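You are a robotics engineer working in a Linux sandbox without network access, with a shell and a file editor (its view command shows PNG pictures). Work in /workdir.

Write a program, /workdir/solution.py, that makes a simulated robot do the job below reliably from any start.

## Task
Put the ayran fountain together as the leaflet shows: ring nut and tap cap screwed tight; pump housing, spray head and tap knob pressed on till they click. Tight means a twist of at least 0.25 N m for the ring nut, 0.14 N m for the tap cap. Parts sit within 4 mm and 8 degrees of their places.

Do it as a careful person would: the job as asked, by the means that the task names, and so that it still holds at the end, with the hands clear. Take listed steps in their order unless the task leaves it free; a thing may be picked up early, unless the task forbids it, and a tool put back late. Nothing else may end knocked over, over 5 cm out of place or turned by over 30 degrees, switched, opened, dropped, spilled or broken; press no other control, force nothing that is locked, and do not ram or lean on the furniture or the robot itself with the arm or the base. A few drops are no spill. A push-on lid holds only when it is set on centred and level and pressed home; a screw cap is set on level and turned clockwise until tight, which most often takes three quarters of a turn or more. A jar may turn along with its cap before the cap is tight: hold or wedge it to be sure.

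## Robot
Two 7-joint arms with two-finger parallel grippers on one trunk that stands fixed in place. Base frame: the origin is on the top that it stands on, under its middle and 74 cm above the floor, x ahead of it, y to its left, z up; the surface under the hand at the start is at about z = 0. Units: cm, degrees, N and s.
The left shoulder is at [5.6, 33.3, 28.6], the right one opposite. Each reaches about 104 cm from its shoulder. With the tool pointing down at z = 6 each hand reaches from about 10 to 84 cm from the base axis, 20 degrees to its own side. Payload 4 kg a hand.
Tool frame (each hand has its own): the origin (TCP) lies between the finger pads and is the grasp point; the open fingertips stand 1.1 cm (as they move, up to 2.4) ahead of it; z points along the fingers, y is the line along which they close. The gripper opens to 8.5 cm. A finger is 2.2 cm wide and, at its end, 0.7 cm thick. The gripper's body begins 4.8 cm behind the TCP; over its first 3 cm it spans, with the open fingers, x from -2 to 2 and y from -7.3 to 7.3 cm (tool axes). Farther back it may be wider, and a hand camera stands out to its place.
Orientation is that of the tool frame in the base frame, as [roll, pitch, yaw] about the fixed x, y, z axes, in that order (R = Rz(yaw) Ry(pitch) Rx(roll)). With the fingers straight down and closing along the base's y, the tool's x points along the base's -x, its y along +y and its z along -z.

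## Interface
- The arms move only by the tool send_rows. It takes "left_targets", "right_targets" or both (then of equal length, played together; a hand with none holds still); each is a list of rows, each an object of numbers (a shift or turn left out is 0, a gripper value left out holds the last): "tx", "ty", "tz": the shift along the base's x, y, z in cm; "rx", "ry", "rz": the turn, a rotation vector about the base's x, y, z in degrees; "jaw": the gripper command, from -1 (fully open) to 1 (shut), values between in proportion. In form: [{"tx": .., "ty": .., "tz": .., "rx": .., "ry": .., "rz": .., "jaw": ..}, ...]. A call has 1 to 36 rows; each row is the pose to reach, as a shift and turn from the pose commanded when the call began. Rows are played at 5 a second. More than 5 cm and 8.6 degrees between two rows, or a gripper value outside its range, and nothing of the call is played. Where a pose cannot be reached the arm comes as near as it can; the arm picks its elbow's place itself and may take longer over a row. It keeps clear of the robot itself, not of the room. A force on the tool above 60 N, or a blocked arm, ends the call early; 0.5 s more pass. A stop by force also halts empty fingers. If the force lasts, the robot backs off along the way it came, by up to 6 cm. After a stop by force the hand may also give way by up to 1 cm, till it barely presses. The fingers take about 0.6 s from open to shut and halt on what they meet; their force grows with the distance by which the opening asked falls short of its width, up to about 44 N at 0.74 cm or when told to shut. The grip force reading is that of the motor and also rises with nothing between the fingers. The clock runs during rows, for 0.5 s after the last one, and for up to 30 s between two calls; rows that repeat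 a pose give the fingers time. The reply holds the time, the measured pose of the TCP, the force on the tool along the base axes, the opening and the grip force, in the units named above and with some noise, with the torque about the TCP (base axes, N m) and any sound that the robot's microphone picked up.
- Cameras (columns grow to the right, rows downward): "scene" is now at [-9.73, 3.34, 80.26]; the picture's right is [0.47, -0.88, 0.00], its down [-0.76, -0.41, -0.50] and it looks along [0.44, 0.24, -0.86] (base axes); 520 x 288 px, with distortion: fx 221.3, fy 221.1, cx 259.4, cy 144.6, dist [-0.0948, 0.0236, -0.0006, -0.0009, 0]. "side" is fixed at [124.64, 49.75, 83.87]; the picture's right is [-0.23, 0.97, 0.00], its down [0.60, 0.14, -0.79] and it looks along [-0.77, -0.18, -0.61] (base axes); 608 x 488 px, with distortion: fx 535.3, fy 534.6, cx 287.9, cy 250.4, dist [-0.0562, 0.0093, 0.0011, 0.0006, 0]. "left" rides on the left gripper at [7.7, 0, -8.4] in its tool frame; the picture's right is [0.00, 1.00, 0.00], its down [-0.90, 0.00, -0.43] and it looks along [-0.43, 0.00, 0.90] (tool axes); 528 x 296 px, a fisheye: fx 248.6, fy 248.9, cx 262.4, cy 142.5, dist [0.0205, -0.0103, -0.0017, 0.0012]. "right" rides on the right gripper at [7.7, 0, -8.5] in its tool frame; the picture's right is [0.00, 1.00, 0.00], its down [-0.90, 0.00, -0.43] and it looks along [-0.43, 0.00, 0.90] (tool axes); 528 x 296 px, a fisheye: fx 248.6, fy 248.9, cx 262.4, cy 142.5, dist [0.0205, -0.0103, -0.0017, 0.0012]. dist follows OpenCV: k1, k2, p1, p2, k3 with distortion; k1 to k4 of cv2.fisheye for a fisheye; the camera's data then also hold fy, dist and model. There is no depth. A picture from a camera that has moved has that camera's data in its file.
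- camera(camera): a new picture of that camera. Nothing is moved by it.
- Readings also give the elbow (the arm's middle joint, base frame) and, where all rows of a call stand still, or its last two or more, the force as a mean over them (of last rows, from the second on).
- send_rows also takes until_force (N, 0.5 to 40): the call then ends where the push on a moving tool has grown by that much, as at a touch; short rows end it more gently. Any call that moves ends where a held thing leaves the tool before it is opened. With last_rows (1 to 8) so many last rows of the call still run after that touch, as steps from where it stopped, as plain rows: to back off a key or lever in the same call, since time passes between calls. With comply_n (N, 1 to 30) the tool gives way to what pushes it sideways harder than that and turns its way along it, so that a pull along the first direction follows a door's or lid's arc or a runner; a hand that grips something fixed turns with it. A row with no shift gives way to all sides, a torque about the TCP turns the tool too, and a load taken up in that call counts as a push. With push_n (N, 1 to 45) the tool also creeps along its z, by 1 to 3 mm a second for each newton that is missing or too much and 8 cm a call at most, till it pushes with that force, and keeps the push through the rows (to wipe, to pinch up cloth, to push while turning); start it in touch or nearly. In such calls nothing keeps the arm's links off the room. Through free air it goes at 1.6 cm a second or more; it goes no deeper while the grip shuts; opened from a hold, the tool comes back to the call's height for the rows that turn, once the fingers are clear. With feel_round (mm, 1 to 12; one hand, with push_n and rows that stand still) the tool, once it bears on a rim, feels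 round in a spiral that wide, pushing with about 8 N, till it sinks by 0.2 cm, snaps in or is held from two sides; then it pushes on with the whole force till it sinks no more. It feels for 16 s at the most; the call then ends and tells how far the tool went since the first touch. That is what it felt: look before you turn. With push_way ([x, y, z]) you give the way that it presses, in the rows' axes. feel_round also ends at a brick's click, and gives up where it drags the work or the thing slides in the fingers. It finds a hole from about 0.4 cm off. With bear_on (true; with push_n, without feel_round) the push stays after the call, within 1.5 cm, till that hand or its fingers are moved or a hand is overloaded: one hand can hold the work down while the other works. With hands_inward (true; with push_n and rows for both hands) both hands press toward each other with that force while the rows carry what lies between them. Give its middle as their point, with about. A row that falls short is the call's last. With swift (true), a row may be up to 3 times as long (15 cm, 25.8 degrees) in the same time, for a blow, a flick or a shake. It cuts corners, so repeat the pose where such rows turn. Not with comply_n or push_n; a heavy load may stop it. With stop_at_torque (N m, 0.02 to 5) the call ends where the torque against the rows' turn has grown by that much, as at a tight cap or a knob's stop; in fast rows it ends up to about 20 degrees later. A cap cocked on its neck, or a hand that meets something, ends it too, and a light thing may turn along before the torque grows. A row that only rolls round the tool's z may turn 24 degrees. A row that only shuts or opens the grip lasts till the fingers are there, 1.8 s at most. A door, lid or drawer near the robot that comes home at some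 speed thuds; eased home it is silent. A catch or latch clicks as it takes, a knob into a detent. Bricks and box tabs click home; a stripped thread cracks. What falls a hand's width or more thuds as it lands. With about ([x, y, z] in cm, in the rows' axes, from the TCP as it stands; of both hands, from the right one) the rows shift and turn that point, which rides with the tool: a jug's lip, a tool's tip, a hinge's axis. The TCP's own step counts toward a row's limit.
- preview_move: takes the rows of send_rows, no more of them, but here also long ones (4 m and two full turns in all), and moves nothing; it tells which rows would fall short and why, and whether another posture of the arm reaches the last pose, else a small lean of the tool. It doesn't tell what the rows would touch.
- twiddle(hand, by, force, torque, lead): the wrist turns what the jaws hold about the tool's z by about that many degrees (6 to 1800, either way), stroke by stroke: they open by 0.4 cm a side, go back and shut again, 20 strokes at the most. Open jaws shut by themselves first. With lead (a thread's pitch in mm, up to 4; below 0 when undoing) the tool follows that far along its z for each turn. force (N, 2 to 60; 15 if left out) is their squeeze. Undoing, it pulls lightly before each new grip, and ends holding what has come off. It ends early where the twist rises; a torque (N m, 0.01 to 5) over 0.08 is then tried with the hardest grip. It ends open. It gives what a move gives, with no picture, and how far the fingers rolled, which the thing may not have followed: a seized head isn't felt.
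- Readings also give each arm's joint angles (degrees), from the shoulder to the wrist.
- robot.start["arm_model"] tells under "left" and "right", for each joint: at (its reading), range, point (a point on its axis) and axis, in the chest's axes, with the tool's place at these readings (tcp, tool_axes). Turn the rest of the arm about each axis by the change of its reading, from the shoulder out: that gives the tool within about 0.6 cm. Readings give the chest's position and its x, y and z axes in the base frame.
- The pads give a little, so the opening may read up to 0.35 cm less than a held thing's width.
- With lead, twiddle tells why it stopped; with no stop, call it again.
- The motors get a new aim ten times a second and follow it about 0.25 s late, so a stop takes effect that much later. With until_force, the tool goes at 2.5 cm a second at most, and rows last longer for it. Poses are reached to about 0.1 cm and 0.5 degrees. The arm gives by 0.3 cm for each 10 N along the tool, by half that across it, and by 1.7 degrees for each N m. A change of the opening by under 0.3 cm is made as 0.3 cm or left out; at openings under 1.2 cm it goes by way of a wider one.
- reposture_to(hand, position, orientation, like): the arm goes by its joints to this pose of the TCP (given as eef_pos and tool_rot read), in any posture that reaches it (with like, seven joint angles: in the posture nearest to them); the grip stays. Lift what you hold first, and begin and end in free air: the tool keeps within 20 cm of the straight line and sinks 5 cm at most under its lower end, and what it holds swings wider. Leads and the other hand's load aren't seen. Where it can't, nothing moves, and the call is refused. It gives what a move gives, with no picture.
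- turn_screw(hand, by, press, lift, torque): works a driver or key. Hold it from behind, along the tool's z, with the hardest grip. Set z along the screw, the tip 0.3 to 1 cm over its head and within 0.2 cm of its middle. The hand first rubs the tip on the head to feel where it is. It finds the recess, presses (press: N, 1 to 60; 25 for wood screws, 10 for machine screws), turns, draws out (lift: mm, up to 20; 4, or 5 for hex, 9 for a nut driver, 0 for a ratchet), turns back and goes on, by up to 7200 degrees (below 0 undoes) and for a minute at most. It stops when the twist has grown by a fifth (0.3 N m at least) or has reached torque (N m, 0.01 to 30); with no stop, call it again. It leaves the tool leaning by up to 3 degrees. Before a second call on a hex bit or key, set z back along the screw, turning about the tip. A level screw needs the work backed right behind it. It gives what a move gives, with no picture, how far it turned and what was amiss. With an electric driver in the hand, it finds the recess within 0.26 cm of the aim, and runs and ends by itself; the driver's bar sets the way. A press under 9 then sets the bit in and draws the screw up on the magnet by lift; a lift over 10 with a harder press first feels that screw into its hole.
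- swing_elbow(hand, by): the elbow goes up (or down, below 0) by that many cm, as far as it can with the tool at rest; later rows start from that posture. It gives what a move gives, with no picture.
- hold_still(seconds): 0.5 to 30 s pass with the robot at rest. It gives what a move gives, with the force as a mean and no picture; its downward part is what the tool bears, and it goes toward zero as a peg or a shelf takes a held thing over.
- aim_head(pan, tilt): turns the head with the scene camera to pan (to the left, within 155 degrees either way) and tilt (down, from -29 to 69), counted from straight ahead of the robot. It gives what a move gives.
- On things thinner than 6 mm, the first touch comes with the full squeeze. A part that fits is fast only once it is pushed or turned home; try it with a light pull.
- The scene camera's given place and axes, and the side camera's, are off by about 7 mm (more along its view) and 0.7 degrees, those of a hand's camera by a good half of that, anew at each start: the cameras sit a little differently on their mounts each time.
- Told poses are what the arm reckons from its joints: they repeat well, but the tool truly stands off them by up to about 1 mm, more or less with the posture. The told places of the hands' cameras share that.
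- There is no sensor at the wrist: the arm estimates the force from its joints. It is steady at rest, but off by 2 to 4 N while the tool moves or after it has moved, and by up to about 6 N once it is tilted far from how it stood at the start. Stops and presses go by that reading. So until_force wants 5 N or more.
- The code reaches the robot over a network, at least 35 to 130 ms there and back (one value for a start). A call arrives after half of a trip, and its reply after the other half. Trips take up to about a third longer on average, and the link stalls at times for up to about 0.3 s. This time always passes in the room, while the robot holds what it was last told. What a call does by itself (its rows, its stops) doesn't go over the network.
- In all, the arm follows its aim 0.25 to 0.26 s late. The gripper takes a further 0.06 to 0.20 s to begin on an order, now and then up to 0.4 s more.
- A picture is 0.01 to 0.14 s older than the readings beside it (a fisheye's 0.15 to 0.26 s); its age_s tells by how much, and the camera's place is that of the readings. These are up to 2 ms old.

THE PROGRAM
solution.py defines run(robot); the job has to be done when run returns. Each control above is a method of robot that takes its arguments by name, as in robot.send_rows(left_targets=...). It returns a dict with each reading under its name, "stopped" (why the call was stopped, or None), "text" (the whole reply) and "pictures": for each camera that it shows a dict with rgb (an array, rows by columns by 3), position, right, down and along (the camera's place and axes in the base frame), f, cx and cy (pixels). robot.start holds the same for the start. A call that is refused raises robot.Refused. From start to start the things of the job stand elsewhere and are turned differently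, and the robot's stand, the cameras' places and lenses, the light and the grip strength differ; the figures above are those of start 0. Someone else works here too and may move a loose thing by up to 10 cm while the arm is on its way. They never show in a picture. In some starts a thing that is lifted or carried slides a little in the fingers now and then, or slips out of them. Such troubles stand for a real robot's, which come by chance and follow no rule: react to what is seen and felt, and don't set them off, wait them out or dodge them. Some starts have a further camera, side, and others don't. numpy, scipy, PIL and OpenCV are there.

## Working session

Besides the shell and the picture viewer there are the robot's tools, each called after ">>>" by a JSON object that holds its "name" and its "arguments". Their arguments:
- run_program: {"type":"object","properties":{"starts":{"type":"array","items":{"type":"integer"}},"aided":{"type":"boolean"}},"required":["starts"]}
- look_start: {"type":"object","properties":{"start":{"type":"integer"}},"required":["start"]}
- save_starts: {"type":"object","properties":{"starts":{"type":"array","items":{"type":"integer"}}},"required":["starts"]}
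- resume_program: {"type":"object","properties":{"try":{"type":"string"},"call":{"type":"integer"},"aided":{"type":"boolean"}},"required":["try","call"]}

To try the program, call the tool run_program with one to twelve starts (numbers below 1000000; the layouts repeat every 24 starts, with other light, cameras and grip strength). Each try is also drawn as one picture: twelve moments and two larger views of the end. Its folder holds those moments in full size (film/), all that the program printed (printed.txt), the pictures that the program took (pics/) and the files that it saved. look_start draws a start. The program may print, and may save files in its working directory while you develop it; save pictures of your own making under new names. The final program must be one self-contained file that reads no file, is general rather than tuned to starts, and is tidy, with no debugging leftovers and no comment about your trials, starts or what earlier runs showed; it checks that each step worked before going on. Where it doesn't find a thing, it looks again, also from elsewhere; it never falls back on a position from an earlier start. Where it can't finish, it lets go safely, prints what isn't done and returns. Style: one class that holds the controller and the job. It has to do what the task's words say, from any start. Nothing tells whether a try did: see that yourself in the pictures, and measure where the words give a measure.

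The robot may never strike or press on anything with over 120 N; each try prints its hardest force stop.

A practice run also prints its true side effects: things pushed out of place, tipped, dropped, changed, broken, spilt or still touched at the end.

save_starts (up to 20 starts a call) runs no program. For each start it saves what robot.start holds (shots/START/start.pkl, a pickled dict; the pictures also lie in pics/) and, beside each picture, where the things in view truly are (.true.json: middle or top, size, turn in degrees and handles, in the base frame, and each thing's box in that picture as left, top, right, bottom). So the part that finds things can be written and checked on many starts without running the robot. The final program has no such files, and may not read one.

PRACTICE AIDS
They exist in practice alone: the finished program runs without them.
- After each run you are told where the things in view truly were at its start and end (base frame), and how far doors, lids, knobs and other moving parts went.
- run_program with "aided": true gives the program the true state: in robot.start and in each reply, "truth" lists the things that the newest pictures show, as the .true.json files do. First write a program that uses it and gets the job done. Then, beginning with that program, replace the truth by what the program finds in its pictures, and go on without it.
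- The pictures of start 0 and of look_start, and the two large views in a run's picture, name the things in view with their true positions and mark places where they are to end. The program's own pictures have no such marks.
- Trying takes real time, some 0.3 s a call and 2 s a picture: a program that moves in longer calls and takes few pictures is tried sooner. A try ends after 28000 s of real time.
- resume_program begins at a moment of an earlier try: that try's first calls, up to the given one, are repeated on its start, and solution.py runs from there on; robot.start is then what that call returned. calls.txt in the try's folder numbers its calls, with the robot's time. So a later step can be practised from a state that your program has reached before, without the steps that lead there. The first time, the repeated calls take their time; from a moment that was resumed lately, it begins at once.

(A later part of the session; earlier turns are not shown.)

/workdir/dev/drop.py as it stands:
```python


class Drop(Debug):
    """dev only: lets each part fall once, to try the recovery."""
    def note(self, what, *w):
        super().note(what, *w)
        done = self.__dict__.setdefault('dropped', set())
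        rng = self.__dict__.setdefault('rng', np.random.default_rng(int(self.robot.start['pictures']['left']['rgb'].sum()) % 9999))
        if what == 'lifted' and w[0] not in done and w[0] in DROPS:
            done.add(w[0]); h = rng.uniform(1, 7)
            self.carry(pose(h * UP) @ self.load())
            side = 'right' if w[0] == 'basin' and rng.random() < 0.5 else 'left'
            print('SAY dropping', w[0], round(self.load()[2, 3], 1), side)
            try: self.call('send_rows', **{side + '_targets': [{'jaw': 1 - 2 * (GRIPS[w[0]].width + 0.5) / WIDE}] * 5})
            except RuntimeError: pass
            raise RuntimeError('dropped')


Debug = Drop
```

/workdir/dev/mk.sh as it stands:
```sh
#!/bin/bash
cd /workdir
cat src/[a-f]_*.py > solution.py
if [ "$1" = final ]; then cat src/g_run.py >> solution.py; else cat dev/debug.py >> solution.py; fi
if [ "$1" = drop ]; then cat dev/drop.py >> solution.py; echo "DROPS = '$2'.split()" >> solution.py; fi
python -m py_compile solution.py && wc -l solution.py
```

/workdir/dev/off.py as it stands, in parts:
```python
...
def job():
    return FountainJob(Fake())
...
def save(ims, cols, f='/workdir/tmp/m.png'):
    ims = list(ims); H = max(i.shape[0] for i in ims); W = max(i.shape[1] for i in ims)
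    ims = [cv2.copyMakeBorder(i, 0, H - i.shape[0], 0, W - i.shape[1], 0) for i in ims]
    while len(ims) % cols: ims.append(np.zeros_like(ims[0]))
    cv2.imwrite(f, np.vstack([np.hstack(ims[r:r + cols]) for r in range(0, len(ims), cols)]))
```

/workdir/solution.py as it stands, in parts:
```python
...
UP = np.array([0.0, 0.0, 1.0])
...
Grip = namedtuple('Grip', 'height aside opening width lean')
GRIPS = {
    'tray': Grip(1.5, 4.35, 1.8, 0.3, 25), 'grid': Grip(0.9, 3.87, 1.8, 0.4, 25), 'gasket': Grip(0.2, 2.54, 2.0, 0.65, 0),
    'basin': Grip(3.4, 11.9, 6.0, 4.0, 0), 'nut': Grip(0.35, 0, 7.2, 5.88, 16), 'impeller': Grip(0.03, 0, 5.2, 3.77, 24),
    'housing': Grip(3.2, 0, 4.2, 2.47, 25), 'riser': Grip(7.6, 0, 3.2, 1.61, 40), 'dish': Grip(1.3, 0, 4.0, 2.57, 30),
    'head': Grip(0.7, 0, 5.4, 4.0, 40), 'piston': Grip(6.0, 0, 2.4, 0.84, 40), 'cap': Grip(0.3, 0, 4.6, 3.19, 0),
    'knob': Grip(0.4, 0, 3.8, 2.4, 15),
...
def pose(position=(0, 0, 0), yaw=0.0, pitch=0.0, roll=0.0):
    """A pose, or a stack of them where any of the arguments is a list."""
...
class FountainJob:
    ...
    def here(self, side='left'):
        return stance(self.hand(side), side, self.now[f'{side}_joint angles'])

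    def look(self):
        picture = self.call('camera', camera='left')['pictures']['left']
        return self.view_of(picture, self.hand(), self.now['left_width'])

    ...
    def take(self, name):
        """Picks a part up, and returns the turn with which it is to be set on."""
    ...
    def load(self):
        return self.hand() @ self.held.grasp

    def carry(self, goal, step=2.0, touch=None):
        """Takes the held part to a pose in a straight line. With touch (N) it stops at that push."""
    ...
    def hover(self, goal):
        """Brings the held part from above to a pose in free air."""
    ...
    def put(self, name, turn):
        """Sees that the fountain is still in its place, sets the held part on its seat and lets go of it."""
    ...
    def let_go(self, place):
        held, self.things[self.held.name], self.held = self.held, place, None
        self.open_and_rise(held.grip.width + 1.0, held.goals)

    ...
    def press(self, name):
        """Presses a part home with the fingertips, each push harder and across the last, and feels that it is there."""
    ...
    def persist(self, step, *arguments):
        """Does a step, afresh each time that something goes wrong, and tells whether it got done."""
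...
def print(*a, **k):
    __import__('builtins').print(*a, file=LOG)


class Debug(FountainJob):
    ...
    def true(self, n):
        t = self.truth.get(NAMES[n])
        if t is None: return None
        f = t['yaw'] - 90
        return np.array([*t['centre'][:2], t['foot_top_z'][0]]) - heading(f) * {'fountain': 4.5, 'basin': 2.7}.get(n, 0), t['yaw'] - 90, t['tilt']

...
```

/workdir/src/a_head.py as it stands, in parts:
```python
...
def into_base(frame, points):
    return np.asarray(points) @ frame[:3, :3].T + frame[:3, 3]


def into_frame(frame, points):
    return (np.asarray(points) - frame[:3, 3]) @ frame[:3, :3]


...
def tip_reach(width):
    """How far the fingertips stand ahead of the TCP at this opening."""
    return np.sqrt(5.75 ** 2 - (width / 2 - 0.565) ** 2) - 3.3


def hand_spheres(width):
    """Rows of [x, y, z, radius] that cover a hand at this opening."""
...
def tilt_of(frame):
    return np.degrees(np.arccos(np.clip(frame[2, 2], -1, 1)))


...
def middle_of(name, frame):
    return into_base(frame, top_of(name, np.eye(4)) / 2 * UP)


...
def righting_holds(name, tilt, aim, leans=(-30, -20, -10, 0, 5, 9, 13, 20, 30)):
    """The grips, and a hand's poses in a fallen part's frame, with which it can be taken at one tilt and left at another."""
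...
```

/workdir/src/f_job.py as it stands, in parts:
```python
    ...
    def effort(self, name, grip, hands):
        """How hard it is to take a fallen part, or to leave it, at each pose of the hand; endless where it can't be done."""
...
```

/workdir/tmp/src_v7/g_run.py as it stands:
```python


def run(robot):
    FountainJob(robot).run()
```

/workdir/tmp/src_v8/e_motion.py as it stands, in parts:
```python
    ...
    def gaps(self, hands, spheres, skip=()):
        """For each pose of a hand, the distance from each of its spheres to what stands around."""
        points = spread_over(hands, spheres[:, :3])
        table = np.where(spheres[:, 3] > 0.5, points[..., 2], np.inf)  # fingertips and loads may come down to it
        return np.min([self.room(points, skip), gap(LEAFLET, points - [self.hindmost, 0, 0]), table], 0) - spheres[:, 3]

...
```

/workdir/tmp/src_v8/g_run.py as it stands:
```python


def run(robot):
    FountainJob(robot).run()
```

```bash
cd /workdir && for r in runs/040_* runs/028_* runs/023_*; do echo -n "${r##*_}: "; grep -E "pressed gasket|set gasket|line up" $r/log.txt | sed -E 's/\[[0-9]+\] //; s/pressed gasket/P/; s/ true.*, ([0-9]+)\)$/ tilt \1/; s/  [0-9.]+$//; s/line up/L/' | tr '\n' '|' | cut -c1-230; echo; done
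```

```text
start300: L [-0.02 -0.    0.04 -1.49 -0.43] 0.9|set gasket 16.61 true None|P 7 2.38|P 12 2.06|P 7 2.02|P 14 1.98|P 7 1.97|P 20 -0.0|

start301: L [-0.01  0.1   0.15 -1.28 -0.79] 0.92|set gasket 16.82 true None|P 7 2.41|P 12 2.18|P 7 2.17|P 14 1.87|P 7 1.81|P 20 0.02|

start302: L [ 0.09  0.    0.19 -1.68 -0.85] 0.9|set gasket 16.86 true None|P 7 2.42|P 12 2.22|P 7 2.22|P 14 2.1|P 7 2.05|P 20 0.04|

start303: L [-0.12 -0.15  0.07 -2.14  1.66] 0.88|set gasket 16.64 true None|P 7 0.02|

start304: L [ 0.03  0.05  0.04 -1.68 -1.3 ] 0.92|set gasket 16.73 true None|P 7 2.42|P 12 0.01|

start305: L [-0.1   0.05  0.13 -1.94  0.34] 0.91|set gasket 16.83 true None|P 7 2.17|P 12 0.04|

start306: L [ 0.06  0.13  0.11 -1.36 -1.39] 0.88|

start307: L [-0.07  0.03  0.14 -0.82 -0.76] 0.88|set gasket 16.8 true None|P 7 2.34|P 12 2.05|P 7 0.05|

start308: L [ 0.05 -0.09  0.12 -1.49 -0.61] 0.92|set gasket 16.75 true None|P 7 2.36|P 12 -0.0|

start309: L [-0.07  0.07  0.09 -1.57 -0.94] 0.88|set gasket 16.77 true None|P 7 2.27|P 12 1.9|P 7 1.79|P 14 0.03|

start310: L [ 0.    0.14  0.17 -1.66 -0.54] 0.91|set gasket 16.81 true None|P 7 2.63|P 12 2.23|P 7 2.23|P 14 2.08|P 7 2.05|P 20 0.03|

start311: L [ 0.02 -0.03  0.09 -2.24  1.17] 0.9|set gasket 16.69 true None|P 7 2.28|P 12 0.03|

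start126: L [-0.04  0.07  0.09 -0.95 -0.61] 0.87|set gasket 16.84 tilt 1|P 7 2.46|P 12 2.42|P 7 2.38|P 14 2.25|P 7 2.26|P 20 1.3|P 7 1.13|P 30 0.04|

start132: L [ 0.15  0.05  0.03 -1.5  -0.88] 0.9|set gasket 16.77 tilt 2|P 7 2.46|P 12 2.27|P 7 2.17|P 14 1.93|P 7 1.91|P 20 0.07|

start251: L [-0.05  0.    0.06 -1.97 -0.75] 0.88|set gasket 16.74 tilt 2|P 7 2.31|P 12 0.02|

start253: 
start254: L [ 0.12 -0.03  0.14 -1.37 -0.82] 0.9|set gasket 16.85 tilt 1|P 7 2.17|P 12 0.02|

start255: L [-0.02  0.07  0.1  -1.27 -1.1 ] 0.87|set gasket 16.75 tilt 1|P 7 2.66|P 12 2.57|P 7 2.36|P 14 2.23|P 7 2.21|P 20 0.02|

start256: L [-0.04 -0.06  0.08 -1.71  1.22] 0.87|set gasket 16.69 tilt 2|P 7 2.22|P 12 0.01|

start257: L [-0.06  0.01  0.08 -1.49 -0.51] 0.9|set gasket 16.72 tilt 2|P 7 2.5|P 12 2.44|P 7 2.41|P 14 2.26|P 7 2.24|P 20 1.12|P 7 0.96|P 30 -0.01|

start258: L [-0.01  0.05  0.13 -1.42 -0.73] 0.91|set gasket 16.73 tilt 2|P 7 2.55|P 12 2.45|P 7 2.4|P 14 2.17|P 7 2.17|P 20 0.01|

start259: L [-0.06  0.08  0.13 -1.41 -1.21] 0.89|set gasket 16.79 tilt 2|P 7 2.44|P 12 1.97|P 7 1.94|P 14 0.03|

start260: L [-0.03  0.06  0.02 -1.68 -0.89] 0.85|set gasket 16.73 tilt 2|P 7 2.44|P 12 2.21|P 7 2.21|P 14 2.07|P 7 2.07|P 20 0.05|

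start261: L [-0.03  0.06  0.11 -1.43 -0.84] 0.87|set gasket 16.86 tilt 2|P 7 2.49|P 12 2.21|P 7 2.22|P 14 0.06|

start100: set gasket 16.68 tilt 0|P 7 2.3|P 20 0.01|

start101: set gasket 16.71 tilt 0|P 7 2.53|P 20 0.02|

start104: set gasket 16.7 tilt 1|P 7 2.25|P 20 0.02|

start105: set gasket 16.67 tilt 0|P 7 2.24|P 20 0.01|

start106: set gasket 16.64 tilt 0|P 7 2.28|P 20 0.02|

start119: set gasket 16.71 tilt 0|P 7 2.29|P 20 0.05|

start96: set gasket 16.67 tilt 0|P 7 2.34|P 20 1.73|P 30 0.04|

start97: 
start98: set gasket 16.72 tilt 0|P 7 2.01|P 20 0.01|

start99: set gasket 16.69 tilt 0|P 7 2.56|P 20 2.49|P 30 0.05|
```

```bash
cd /workdir && grep MOVED runs/043_start317/log.txt | head -5; grep -n -E "==== gasket|plan gasket" runs/043_start316/log.txt | head -3; ls runs/043_start316/p0[23]*; dev/mk.sh && cat >> solution.py <<'E'


def run(robot):
    j = Debug(robot); j.stage = 'gasket'
    GRIPS['gasket'] = Grip(0.1, 0, 7.2, 5.8, 0)
    try:
        j.persist(j.survey)
        turn = j.take('gasket')
        seat = j.seat('gasket') @ turn
        j.hover(seat @ pose(18.35 * UP))
        for force in (7, 7, 12, 16, 22, 30, 40):
            stopped = j.carry(seat @ pose(13.1 * UP), 0.2, touch=force); j.look()
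            print(force, stopped, j.load()[2, 3].round(2), j.now['left_contact_force'], j.now['left_width'], j.true('gasket'), j.heard)
            if j.load()[2, 3] < 13.7: break
        j.let_go(seat @ pose(13.5 * UP)); j.look(); print(j.true('gasket'), j.true('fountain'))
    except Exception: print(traceback.format_exc())
E
```

```text
97:[94] ==== gasket t=152.4
98:[94] plan gasket [13.5 13.5] [0. 0. 0.]
109:[114] ==== gasket t=178.3
runs/043_start316/p020_tray.pkl
runs/043_start316/p021_tray.pkl
runs/043_start316/p022_tray.pkl
runs/043_start316/p023_tray.pkl
runs/043_start316/p024_grid.pkl
runs/043_start316/p025_grid.pkl
runs/043_start316/p026_grid.pkl
runs/043_start316/p027_grid.pkl
runs/043_start316/p028_grid.pkl
runs/043_start316/p029_grid.pkl
runs/043_start316/p030_grid.pkl
runs/043_start316/p031_grid.pkl
runs/043_start316/p032_grid.pkl
runs/043_start316/p033_gasket.pkl
runs/043_start316/p034_gasket.pkl
runs/043_start316/p035_gasket.pkl
runs/043_start316/p036_gasket.pkl
runs/043_start316/p037_gasket.pkl
runs/043_start316/p038_gasket.pkl
runs/043_start316/p039_gasket.pkl
1557 solution.py
```

>>> {"name": "run_program", "arguments": {"starts": [126,257,300], "aided": true}}

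```text
start 126: the program ran to its end; ended at 105 s after 52 calls; force stops 0; side effects: fountain gasket is still touched; picture: runs/047_start126/film.png
truly, at the start (base frame, cm): ayran fountain middle [30.9, 2.8, 9.4], turned 90.0 degrees; drip tray middle [39.5, 20.7, 1.1], turned 88.0 degrees; drip grid middle [40.4, 37.0, 1.0], turned 95.0 degrees; basin gasket middle [29.6, 23.6, 0.4], turned 81.0 degrees; copper basin middle [29.1, -24.4, 3.0], turned 84.0 degrees; impeller middle [22.1, 41.9, 0.9], turned 115.0 degrees; riser tube middle [6.3, 13.6, 5.8], turned 79.0 degrees; froth dish middle [17.6, 30.5, 1.7], turned 83.0 degrees; tap piston middle [7.3, 19.2, 4.6], turned 79.0 degrees; ring nut middle [29.5, 32.9, 0.8], turned 82.0 degrees; pump housing middle [21.6, 49.9, 2.6], turned 93.0 degrees; spray head middle [6.1, 41.9, 1.4], turned 116.0 degrees; tap cap middle [41.3, 49.7, 0.8], turned 80.0 degrees; tap knob middle [35.5, 55.3, 1.2], turned 72.0 degrees
truly, at the end (base frame, cm): ayran fountain middle [30.9, 2.8, 9.4], turned 90.0 degrees; drip tray middle [39.5, 20.7, 1.1], turned 88.0 degrees; drip grid middle [40.4, 37.0, 1.0], turned 95.0 degrees; basin gasket middle [29.6, 23.6, 0.4], turned 79.0 degrees; copper basin middle [29.1, -24.4, 3.0], turned 84.0 degrees; impeller middle [22.1, 41.9, 0.9], turned 115.0 degrees; riser tube middle [6.3, 13.6, 5.8], turned 79.0 degrees; froth dish middle [17.6, 30.5, 1.7], turned 83.0 degrees; tap piston middle [7.3, 19.2, 4.6], turned 79.0 degrees; ring nut middle [29.5, 32.9, 0.8], turned 82.0 degrees; pump housing middle [21.6, 49.9, 2.6], turned 93.0 degrees; spray head middle [6.1, 41.9, 1.4], turned 116.0 degrees; tap cap middle [41.3, 49.7, 0.8], turned 80.0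 degrees; tap knob middle [35.5, 55.3, 1.2], turned 72.0 degrees; drying block middle [6.8, 16.4, 1.4], turned 79.0 degrees; leaflet middle [-11.8, 38.1, 13.3], turned 89.0 degrees

start 257: the program ran to its end; ended at 98 s after 49 calls; force stops 0; side effects: fountain gasket is still touched; picture: runs/047_start257/film.png
truly, at the start (base frame, cm): ayran fountain middle [38.6, 24.7, 9.4], turned 89.0 degrees; drip tray middle [50.2, 47.0, 1.1], turned 91.0 degrees; drip grid middle [50.8, 60.1, 1.0], turned 91.0 degrees; basin gasket middle [37.7, 44.5, 0.4], turned 78.0 degrees; copper basin middle [32.0, -1.8, 3.0], turned 81.0 degrees; impeller middle [38.5, 62.4, 0.9], turned 83.0 degrees; riser tube middle [26.3, 44.8, 5.8], turned 116.0 degrees; froth dish middle [28.5, 61.8, 1.7], turned 85.0 degrees; tap piston middle [23.9, 49.8, 4.6], turned 116.0 degrees; ring nut middle [39.5, 55.5, 0.8], turned 84.0 degrees; pump housing middle [38.9, 71.2, 2.6], turned 75.0 degrees; spray head middle [30.0, 77.4, 1.4], turned 111.0 degrees; tap cap middle [52.4, 68.3, 0.8], turned 110.0 degrees; tap knob middle [49.8, 73.9, 1.2], turned 105.0 degrees; leaflet middle [2.9, 62.4, 13.3], turned 71.0 degrees; drying block middle [25.1, 47.3, 1.4], turned 116.0 degrees
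truly, at the end (base frame, cm): ayran fountain middle [38.6, 24.7, 9.4], turned 89.0 degrees; drip tray middle [50.2, 47.0, 1.1], turned 91.0 degrees; drip grid middle [50.8, 60.1, 1.0], turned 91.0 degrees; basin gasket middle [37.8, 44.6, 0.4], turned 75.0 degrees; copper basin middle [32.0, -1.8, 3.0], turned 81.0 degrees; impeller middle [38.5, 62.4, 0.9], turned 83.0 degrees; riser tube middle [26.3, 44.8, 5.8], turned 116.0 degrees; froth dish middle [28.5, 61.8, 1.7], turned 85.0 degrees; tap piston middle [23.9, 49.8, 4.6], turned 116.0 degrees; ring nut middle [39.5, 55.5, 0.8], turned 84.0 degrees; pump housing middle [38.9, 71.2, 2.6], turned 75.0 degrees; spray head middle [30.0, 77.4, 1.4], turned 111.0 degrees; tap cap middle [52.4, 68.3, 0.8], turned 110.0 degrees; tap knob middle [49.8, 73.9, 1.2], turned 105.0 degrees; drying block middle [25.1, 47.3, 1.4], turned 116.0 degrees; leaflet middle [2.9, 62.4, 13.3], turned 71.0 degrees

start 300: the program ran to its end; ended at 95 s after 49 calls; force stops 0; side effects: fountain gasket is still touched; picture: runs/047_start300/film.png
truly, at the start (base frame, cm): ayran fountain middle [30.7, 29.7, 9.4], turned 92.0 degrees; drip tray middle [49.9, 42.9, 1.1], turned 83.0 degrees; drip grid middle [48.0, 58.9, 1.0], turned 96.0 degrees; basin gasket middle [39.0, 44.5, 0.4], turned 90.0 degrees; copper basin middle [34.9, -3.1, 3.0], turned 61.0 degrees; impeller middle [40.0, 62.9, 0.9], turned 109.0 degrees; riser tube middle [26.4, 45.7, 5.8], turned 79.0 degrees; froth dish middle [25.9, 63.7, 1.7], turned 90.0 degrees; tap piston middle [27.5, 51.2, 4.6], turned 79.0 degrees; ring nut middle [37.1, 53.0, 0.8], turned 106.0 degrees; pump housing middle [38.4, 73.5, 2.6], turned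 75.0 degrees; spray head middle [26.8, 73.1, 1.4], turned 92.0 degrees; tap cap middle [47.4, 69.7, 0.8], turned 78.0 degrees; tap knob middle [47.1, 75.8, 1.2], turned 71.0 degrees; leaflet middle [4.6, 66.8, 13.3], turned 107.0 degrees; drying block middle [27.0, 48.5, 1.4], turned 79.0 degrees
truly, at the end (base frame, cm): ayran fountain middle [30.7, 29.7, 9.4], turned 92.0 degrees; drip tray middle [49.9, 42.9, 1.1], turned 83.0 degrees; drip grid middle [48.0, 58.9, 1.0], turned 96.0 degrees; basin gasket middle [39.0, 44.5, 0.4], turned 89.0 degrees; copper basin middle [34.9, -3.1, 3.0], turned 61.0 degrees; impeller middle [40.0, 62.9, 0.9], turned 109.0 degrees; riser tube middle [26.4, 45.7, 5.8], turned 79.0 degrees; froth dish middle [25.9, 63.7, 1.7], turned 90.0 degrees; tap piston middle [27.5, 51.2, 4.6], turned 79.0 degrees; ring nut middle [37.1, 53.0, 0.8], turned 106.0 degrees; pump housing middle [38.4, 73.5, 2.6], turned 75.0 degrees; spray head middle [26.8, 73.1, 1.4], turned 92.0 degrees; tap cap middle [47.4, 69.7, 0.8], turned 78.0 degrees; tap knob middle [47.1, 75.8, 1.2], turned 71.0 degrees; drying block middle [27.0, 48.5, 1.4], turned 79.0 degrees; leaflet middle [4.6, 66.8, 13.3], turned 107.0 degrees
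```

```bash
cd /workdir && for r in runs/047_*; do echo $r; sed -n '/plan gasket/,$p' $r/log.txt | grep -v travel | cut -c1-230; done
```

```text
runs/047_start126
[44] plan gasket [8.2] [0. 0. 0.]
[47] sighted gasket p15 sup 0.94 shift [-0.02  0.07] err [-0.06  0.02  0.  ]
[51] sighted gasket p16 sup 0.84 shift [-0.01 -0.02] err [-0.06  0.    0.  ]
Traceback (most recent call last):
  File "solution.py", line 1565, in run
    turn = j.take('gasket')
  File "solution.py", line 1044, in take
    self.pick(name, grip, hold)
    ~~~~~~~~~^^^^^^^^^^^^^^^^^^
  File "solution.py", line 1050, in pick
    self.close_on(name, grip, {'left': self.things[name] @ hold})
    ~~~~~~~~~~~~~^^^^^^^^^^^^^^^^^^^^^^^^^^^^^^^^^^^^^^^^^^^^^^^^
  File "solution.py", line 1069, in close_on
    raise RuntimeError('the fingers did not close on it')
RuntimeError: the fingers did not close on it

runs/047_start257
[42] plan gasket [1.4] [0. 0. 0.]
[44] sighted gasket p15 sup 0.92 shift [-0.03 -0.  ] err [-0.14  0.01 -0.  ]
[48] sighted gasket p16 sup 0.82 shift [ 0.03 -0.02] err [-0.11 -0.01 -0.  ]
Traceback (most recent call last):
  File "solution.py", line 1565, in run
    turn = j.take('gasket')
  File "solution.py", line 1044, in take
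    self.pick(name, grip, hold)
    ~~~~~~~~~^^^^^^^^^^^^^^^^^^
  File "solution.py", line 1050, in pick
    self.close_on(name, grip, {'left': self.things[name] @ hold})
    ~~~~~~~~~~~~~^^^^^^^^^^^^^^^^^^^^^^^^^^^^^^^^^^^^^^^^^^^^^^^^
  File "solution.py", line 1069, in close_on
    raise RuntimeError('the fingers did not close on it')
RuntimeError: the fingers did not close on it

runs/047_start300
[42] plan gasket [1.3] [0. 0. 0.]
[44] sighted gasket p15 sup 0.92 shift [0.1  0.01] err [-0.15  0.03  0.  ]
[48] sighted gasket p16 sup 0.86 shift [ 0.04 -0.02] err [-0.11  0.01  0.  ]
Traceback (most recent call last):
  File "solution.py", line 1565, in run
    turn = j.take('gasket')
  File "solution.py", line 1044, in take
    self.pick(name, grip, hold)
    ~~~~~~~~~^^^^^^^^^^^^^^^^^^
  File "solution.py", line 1050, in pick
    self.close_on(name, grip, {'left': self.things[name] @ hold})
    ~~~~~~~~~~~~~^^^^^^^^^^^^^^^^^^^^^^^^^^^^^^^^^^^^^^^^^^^^^^^^
  File "solution.py", line 1069, in close_on
    raise RuntimeError('the fingers did not close on it')
RuntimeError: the fingers did not close on it
```

```bash
cd /workdir && ls runs/047_start257/film | tail -3; cd dev; python - <<'E'
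from off import *
j = job(); vs = load(j, '046_start317/p018') + load(j, '046_start317/p019') + load(j, '046_start317/p020') + load(j, '045_start316/p006') + load(j, '045_start316/p007') + load(j, '045_start316/p013') + load(j, '045_start316/p014')+ load(j, '046_start317/p034')
save([v.rgb[70:, 130:400, ::-1] for v in vs], 4)
E
```

```text
09_90s.png
10_98s.png
11_98s.png
```

View /workdir/tmp/m.png

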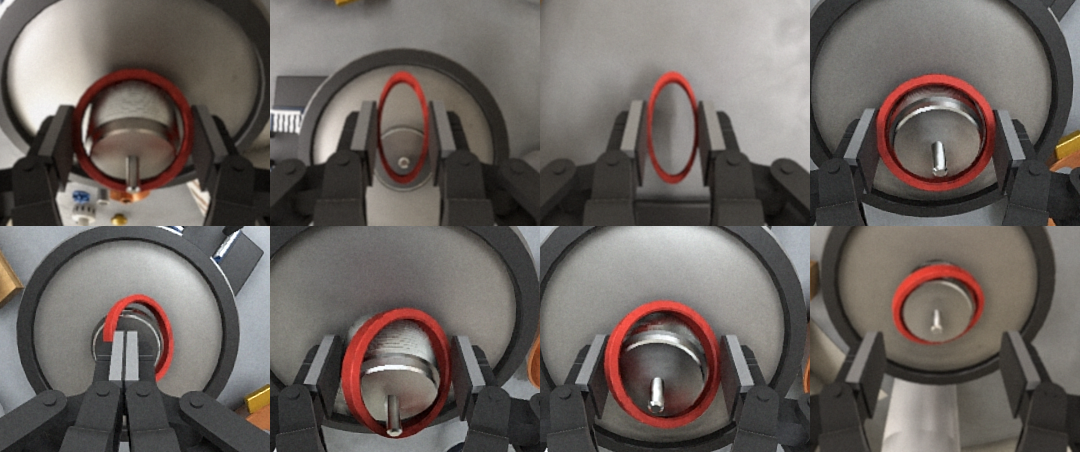

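```bash
cd /workdir && dev/mk.sh && cat >> solution.py <<'E'


def run(robot):
    j = Debug(robot); j.stage = 'gasket'
    try:
        j.persist(j.survey)
        j.put('gasket', j.take('gasket')); j.look(); print('released', j.true('gasket'), j.true('fountain'), j.count)
        note = j.note
        def noting(what, *w):
            if what == 'pressed': j.look(); w = (*w, j.true('gasket'), j.now['left_contact_force'], j.here().round(2), j.count)
            note(what, *w)
        j.note = noting
        j.press('gasket')
    except Exception: print(traceback.format_exc())
E
```

```text
1557 solution.py
```

>>> {"name": "run_program", "arguments": {"starts": [126,300], "aided": true}}

```text
start 126: the program ran to its end; ended at 148 s after 84 calls; force stops 0; side effects: none; picture: runs/048_start126/film.png
truly, at the start (base frame, cm): ayran fountain middle [30.9, 2.8, 9.4], turned 90.0 degrees; drip tray middle [39.5, 20.7, 1.1], turned 88.0 degrees; drip grid middle [40.4, 37.0, 1.0], turned 95.0 degrees; basin gasket middle [29.6, 23.6, 0.4], turned 81.0 degrees; copper basin middle [29.1, -24.4, 3.0], turned 84.0 degrees; impeller middle [22.1, 41.9, 0.9], turned 115.0 degrees; riser tube middle [6.3, 13.6, 5.8], turned 79.0 degrees; froth dish middle [17.6, 30.5, 1.7], turned 83.0 degrees; tap piston middle [7.3, 19.2, 4.6], turned 79.0 degrees; ring nut middle [29.5, 32.9, 0.8], turned 82.0 degrees; pump housing middle [21.6, 49.9, 2.6], turned 93.0 degrees; spray head middle [6.1, 41.9, 1.4], turned 116.0 degrees; tap cap middle [41.3, 49.7, 0.8], turned 80.0 degrees; tap knob middle [35.5, 55.3, 1.2], turned 72.0 degrees
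truly, at the end (base frame, cm): ayran fountain middle [30.9, 2.8, 9.4], turned 90.0 degrees; drip tray middle [39.5, 20.7, 1.1], turned 88.0 degrees; drip grid middle [40.4, 37.0, 1.0], turned 95.0 degrees; basin gasket middle [26.4, 2.8, 13.9], turned -39.0 degrees; copper basin middle [29.1, -24.4, 3.0], turned 84.0 degrees; impeller middle [22.1, 41.9, 0.9], turned 115.0 degrees; riser tube middle [6.3, 13.6, 5.8], turned 79.0 degrees; froth dish middle [17.6, 30.5, 1.7], turned 83.0 degrees; tap piston middle [7.3, 19.2, 4.6], turned 79.0 degrees; ring nut middle [29.5, 32.9, 0.8], turned 82.0 degrees; pump housing middle [21.6, 49.9, 2.6], turned 93.0 degrees; spray head middle [6.1, 41.9, 1.4], turned 116.0 degrees; tap cap middle [41.3, 49.7, 0.8], turned 80.0 degrees; tap knob middle [35.5, 55.3, 1.2], turned 72.0 degrees; drying block middle [6.8, 16.4, 1.4], turned 79.0 degrees

start 300: the program ran to its end; ended at 143 s after 83 calls; force stops 0; side effects: none; picture: runs/048_start300/film.png
truly, at the start (base frame, cm): ayran fountain middle [30.7, 29.7, 9.4], turned 92.0 degrees; drip tray middle [49.9, 42.9, 1.1], turned 83.0 degrees; drip grid middle [48.0, 58.9, 1.0], turned 96.0 degrees; basin gasket middle [39.0, 44.5, 0.4], turned 90.0 degrees; copper basin middle [34.9, -3.1, 3.0], turned 61.0 degrees; impeller middle [40.0, 62.9, 0.9], turned 109.0 degrees; riser tube middle [26.4, 45.7, 5.8], turned 79.0 degrees; froth dish middle [25.9, 63.7, 1.7], turned 90.0 degrees; tap piston middle [27.5, 51.2, 4.6], turned 79.0 degrees; ring nut middle [37.1, 53.0, 0.8], turned 106.0 degrees; pump housing middle [38.4, 73.5, 2.6], turned 75.0 degrees; spray head middle [26.8, 73.1, 1.4], turned 92.0 degrees; tap cap middle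 [47.4, 69.7, 0.8], turned 78.0 degrees; tap knob middle [47.1, 75.8, 1.2], turned 71.0 degrees; leaflet middle [4.6, 66.8, 13.3], turned 107.0 degrees; drying block middle [27.0, 48.5, 1.4], turned 79.0 degrees
truly, at the end (base frame, cm): ayran fountain middle [30.7, 29.7, 9.4], turned 92.0 degrees; drip tray middle [49.9, 42.9, 1.1], turned 83.0 degrees; drip grid middle [48.0, 58.9, 1.0], turned 96.0 degrees; basin gasket middle [26.2, 29.4, 13.9], turned 107.0 degrees; copper basin middle [34.9, -3.1, 3.0], turned 61.0 degrees; impeller middle [40.0, 62.9, 0.9], turned 109.0 degrees; riser tube middle [26.4, 45.7, 5.8], turned 79.0 degrees; froth dish middle [25.9, 63.7, 1.7], turned 90.0 degrees; tap piston middle [27.5, 51.2, 4.6], turned 79.0 degrees; ring nut middle [37.1, 53.0, 0.8], turned 106.0 degrees; pump housing middle [38.4, 73.5, 2.6], turned 75.0 degrees; spray head middle [26.8, 73.1, 1.4], turned 92.0 degrees; tap cap middle [47.4, 69.7, 0.8], turned 78.0 degrees; tap knob middle [47.1, 75.8, 1.2], turned 71.0 degrees; drying block middle [27.0, 48.5, 1.4], turned 79.0 degrees
```

```bash
cd /workdir && for r in runs/048_*; do echo $r; sed -n '/line up/,$p' $r/log.txt | grep -v travel | sed 's/array//g; s/  */ /g' | cut -c1-200; done
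```

```text
runs/048_start126
[60] line up [ 0.05 -0.03 0.08 -1.14 -0.68] 0.92
[61] hover gasket p21 w 0.64 stance [ 24.2 1.6 20.9 -240.2 0.8 0.9] belief [-0.01 -2.56 -2.5 ] true [ 0.04 -2.54 -2.68] tilt 1 to seat [ 0.05 0.02 -0.15] to axis [0. 0.] F [1.4, 0.6, 0.8]
[63] set gasket 16.83 true (([26.3, 2.7, 16.6]), -129.0, 1)
released (([26.4, 2.9, 15.9]), -129.0, 3) (([26.4, 2.8, 0. ]), 0.0, 0) 22
[69] pressed gasket 7 2.49 5.0 (([26.4, 2.8, 15.9]), -129.0, 1) [0.3, 2.7, 2.3] [ 26.34 2.79 18.85 -239.9 0.1 0.2 ] 23
[71] pressed gasket 12 2.3 5.0 (([26.4, 2.8, 15.7]), -129.0, 0) [0.7, 3.0, 1.3] [ 26.36 2.69 18.66 -239.9 0.1 0.2 ] 24
[75] pressed gasket 7 2.31 5.0 (([26.4, 2.8, 15.7]), -129.0, 0) [0.1, 1.1, 2.4] [ 26.37 2.74 18.67 -150.2 -0.2 0. ] 25
[77] pressed gasket 14 2.28 5.0 (([26.4, 2.8, 15.7]), -129.0, 0) [0.7, 1.9, 2.3] [ 26.39 2.7 18.64 -150.2 -0.2 0. ] 26
[81] pressed gasket 7 2.27 5.0 (([26.4, 2.8, 15.7]), -129.0, 0) [0.3, 0.8, 3.6] [ 26.39 2.71 18.63 -239.9 0.1 -0.2 ] 27
[83] pressed gasket 20 0.05 5.0 (([26.4, 2.8, 13.5]), -129.0, 0) [1.7, 0.8, 4.1] [ 26.39 2.69 16.41 -240.1 0.1 0. ] 28
runs/048_start300
[59] line up [ 0.01 -0.05 0.01 -2. 1.38] 0.91
[60] hover gasket p21 w 0.64 stance [ 26.5 32. 21. -192.1 1.6 -1.2] belief [-0.02 2.59 -2.63] true [-0.19 2.61 -2.79] tilt 2 to seat [ 0.13 -0.04 -0.15] to axis [-0. -0.04] F [1.6, -0.3, 1.7]
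[62] set gasket 16.61 true (([26.2, 29.5, 16.5]), 17.0, 3)
released (([26.2, 29.4, 16. ]), 17.0, 1) (([26.20274128, 29.54295226, 0. ]), 2.0, 0) 22
[68] pressed gasket 7 2.41 5.0 (([26.2, 29.4, 15.9]), 17.0, 0) [1.1, 0.2, 1.5] [ 26.17 29.54 18.77 -195.3 -0.3 -0.2 ] 23
[70] pressed gasket 12 2.15 5.0 (([26.2, 29.4, 15.6]), 17.0, 0) [0.9, 0.3, 1.9] [ 26.15 29.49 18.51 -195.3 -0.1 -0.3 ] 24
[74] pressed gasket 7 2.13 5.0 (([26.2, 29.4, 15.6]), 17.0, 0) [-0.1, -0.4, 1.7] [ 26.11 29.54 18.49 -104.9 0. 0.1 ] 25
[76] pressed gasket 14 2.13 5.0 (([26.2, 29.4, 15.6]), 17.0, 0) [-0.4, 0.4, 2.6] [ 26.15 29.54 18.49 -104.9 0. 0.2 ] 26
[80] pressed gasket 7 2.15 5.0 (([26.2, 29.4, 15.6]), 17.0, 0) [0.5, 0.3, 2.2] [ 26.06 29.63 18.51 -195.2 -0.1 -0.3 ] 27
[82] pressed gasket 20 -0.02 5.0 (([26.2, 29.4, 13.5]), 17.0, 0) [0.0, 0.9, 2.7] [ 26.02 29.57 16.34 -195.3 0. -0.1 ] 28
```

```bash
cd /workdir && cp tmp/src_v8/* src/ && cd dev && cat > gk3.py <<'E'
from off import *
for things, placed, homes in pickle.load(open('/workdir/tmp/gk.pkl', 'rb')):
    j = job(); j.things, j.placed, j.homes = things, placed, homes; j.hindmost = homes[:, 0].min()
    lying = things['gasket']; tilt = round(tilt_of(lying)); turns = pose(yaw=np.arange(0, 360, 15)); out = []
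    for grip, hold in righting_holds('gasket', tilt, 0):
        hands = lying @ turns @ hold
        e = j.effort('gasket', grip, hands); k = e.argmin()
        sp = np.vstack([hand_spheres(grip.opening), hand_spheres(grip.width)])
        p = into_base(lying @ turns[k], (0, grip.aside, 0.4))
        out.append((e[k].round(1), grip.lean, j.gaps(hands[k:k + 1], sp, ('gasket',)).min().round(2), (p - middle_of('gasket', lying))[2].round(2), round(into_frame(hold, (0, grip.aside, 0.4))[2] + tip_reach(grip.width), 2), round(tilt_of(hands[k]))))
    print(tilt, 'high', round(2.54 * np.sin(np.radians(tilt)), 2), [tuple(map(float, o)) for o in sorted(out)[:4]])
E
python gk3.py
```

```text
18 high 0.78 [(27.6, -30.0, -0.48, -0.62, 0.92, 37.0), (29.3, -30.0, -0.44, 0.72, -0.9, 38.0), (29.5, 30.0, -0.44, 0.72, -0.9, 38.0), (31.3, 9.0, -0.48, 0.72, -0.78, 35.0)]
22 high 0.95 [(21.3, -30.0, -0.43, -0.68, 1.7, 59.0), (21.4, -30.0, -0.48, 0.8, -1.63, 60.0), (24.7, 30.0, -0.48, 0.8, -1.63, 60.0), (25.0, -30.0, -0.46, -0.82, 0.83, 40.0)]
26 high 1.11 [(26.5, -30.0, -0.48, -0.76, 1.79, 64.0), (32.5, -30.0, -0.46, -0.76, 0.75, 40.0), (33.8, -30.0, -0.49, -1.06, -1.68, 19.0), (33.9, 30.0, -0.49, -1.06, -1.68, 19.0)]
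50 high 1.95 [(14.4, 13.0, -0.14, -1.17, -1.56, 38.0), (14.7, -20.0, -0.19, -1.17, -1.72, 38.0), (14.8, 20.0, -0.19, -1.17, -1.72, 38.0), (16.0, 13.0, -0.14, 1.2, 1.57, 37.0)]
50 high 1.95 [(17.5, 13.0, -0.25, -1.26, -1.56, 36.0), (17.8, -20.0, -0.3, -1.26, -1.72, 36.0), (17.9, 20.0, -0.3, -1.26, -1.72, 36.0), (20.2, -30.0, -0.27, -0.84, -1.85, 50.0)]
23 high 0.99 [(52.4, -30.0, -0.65, -0.44, 1.72, 56.0), (62.6, -30.0, -0.61, -0.66, -1.65, 30.0), (70.9, -30.0, -0.64, 0.06, 0.81, 29.0), (74.8, -30.0, -0.57, -0.66, -0.8, 17.0)]
36 high 1.49 [(31.4, -20.0, -0.44, 1.32, 1.57, 18.0), (31.8, -30.0, -0.53, -0.35, 2.0, 64.0), (33.9, -20.0, -0.43, -1.27, -1.56, 18.0), (35.3, -30.0, -0.5, -1.42, -1.77, 16.0)]
```

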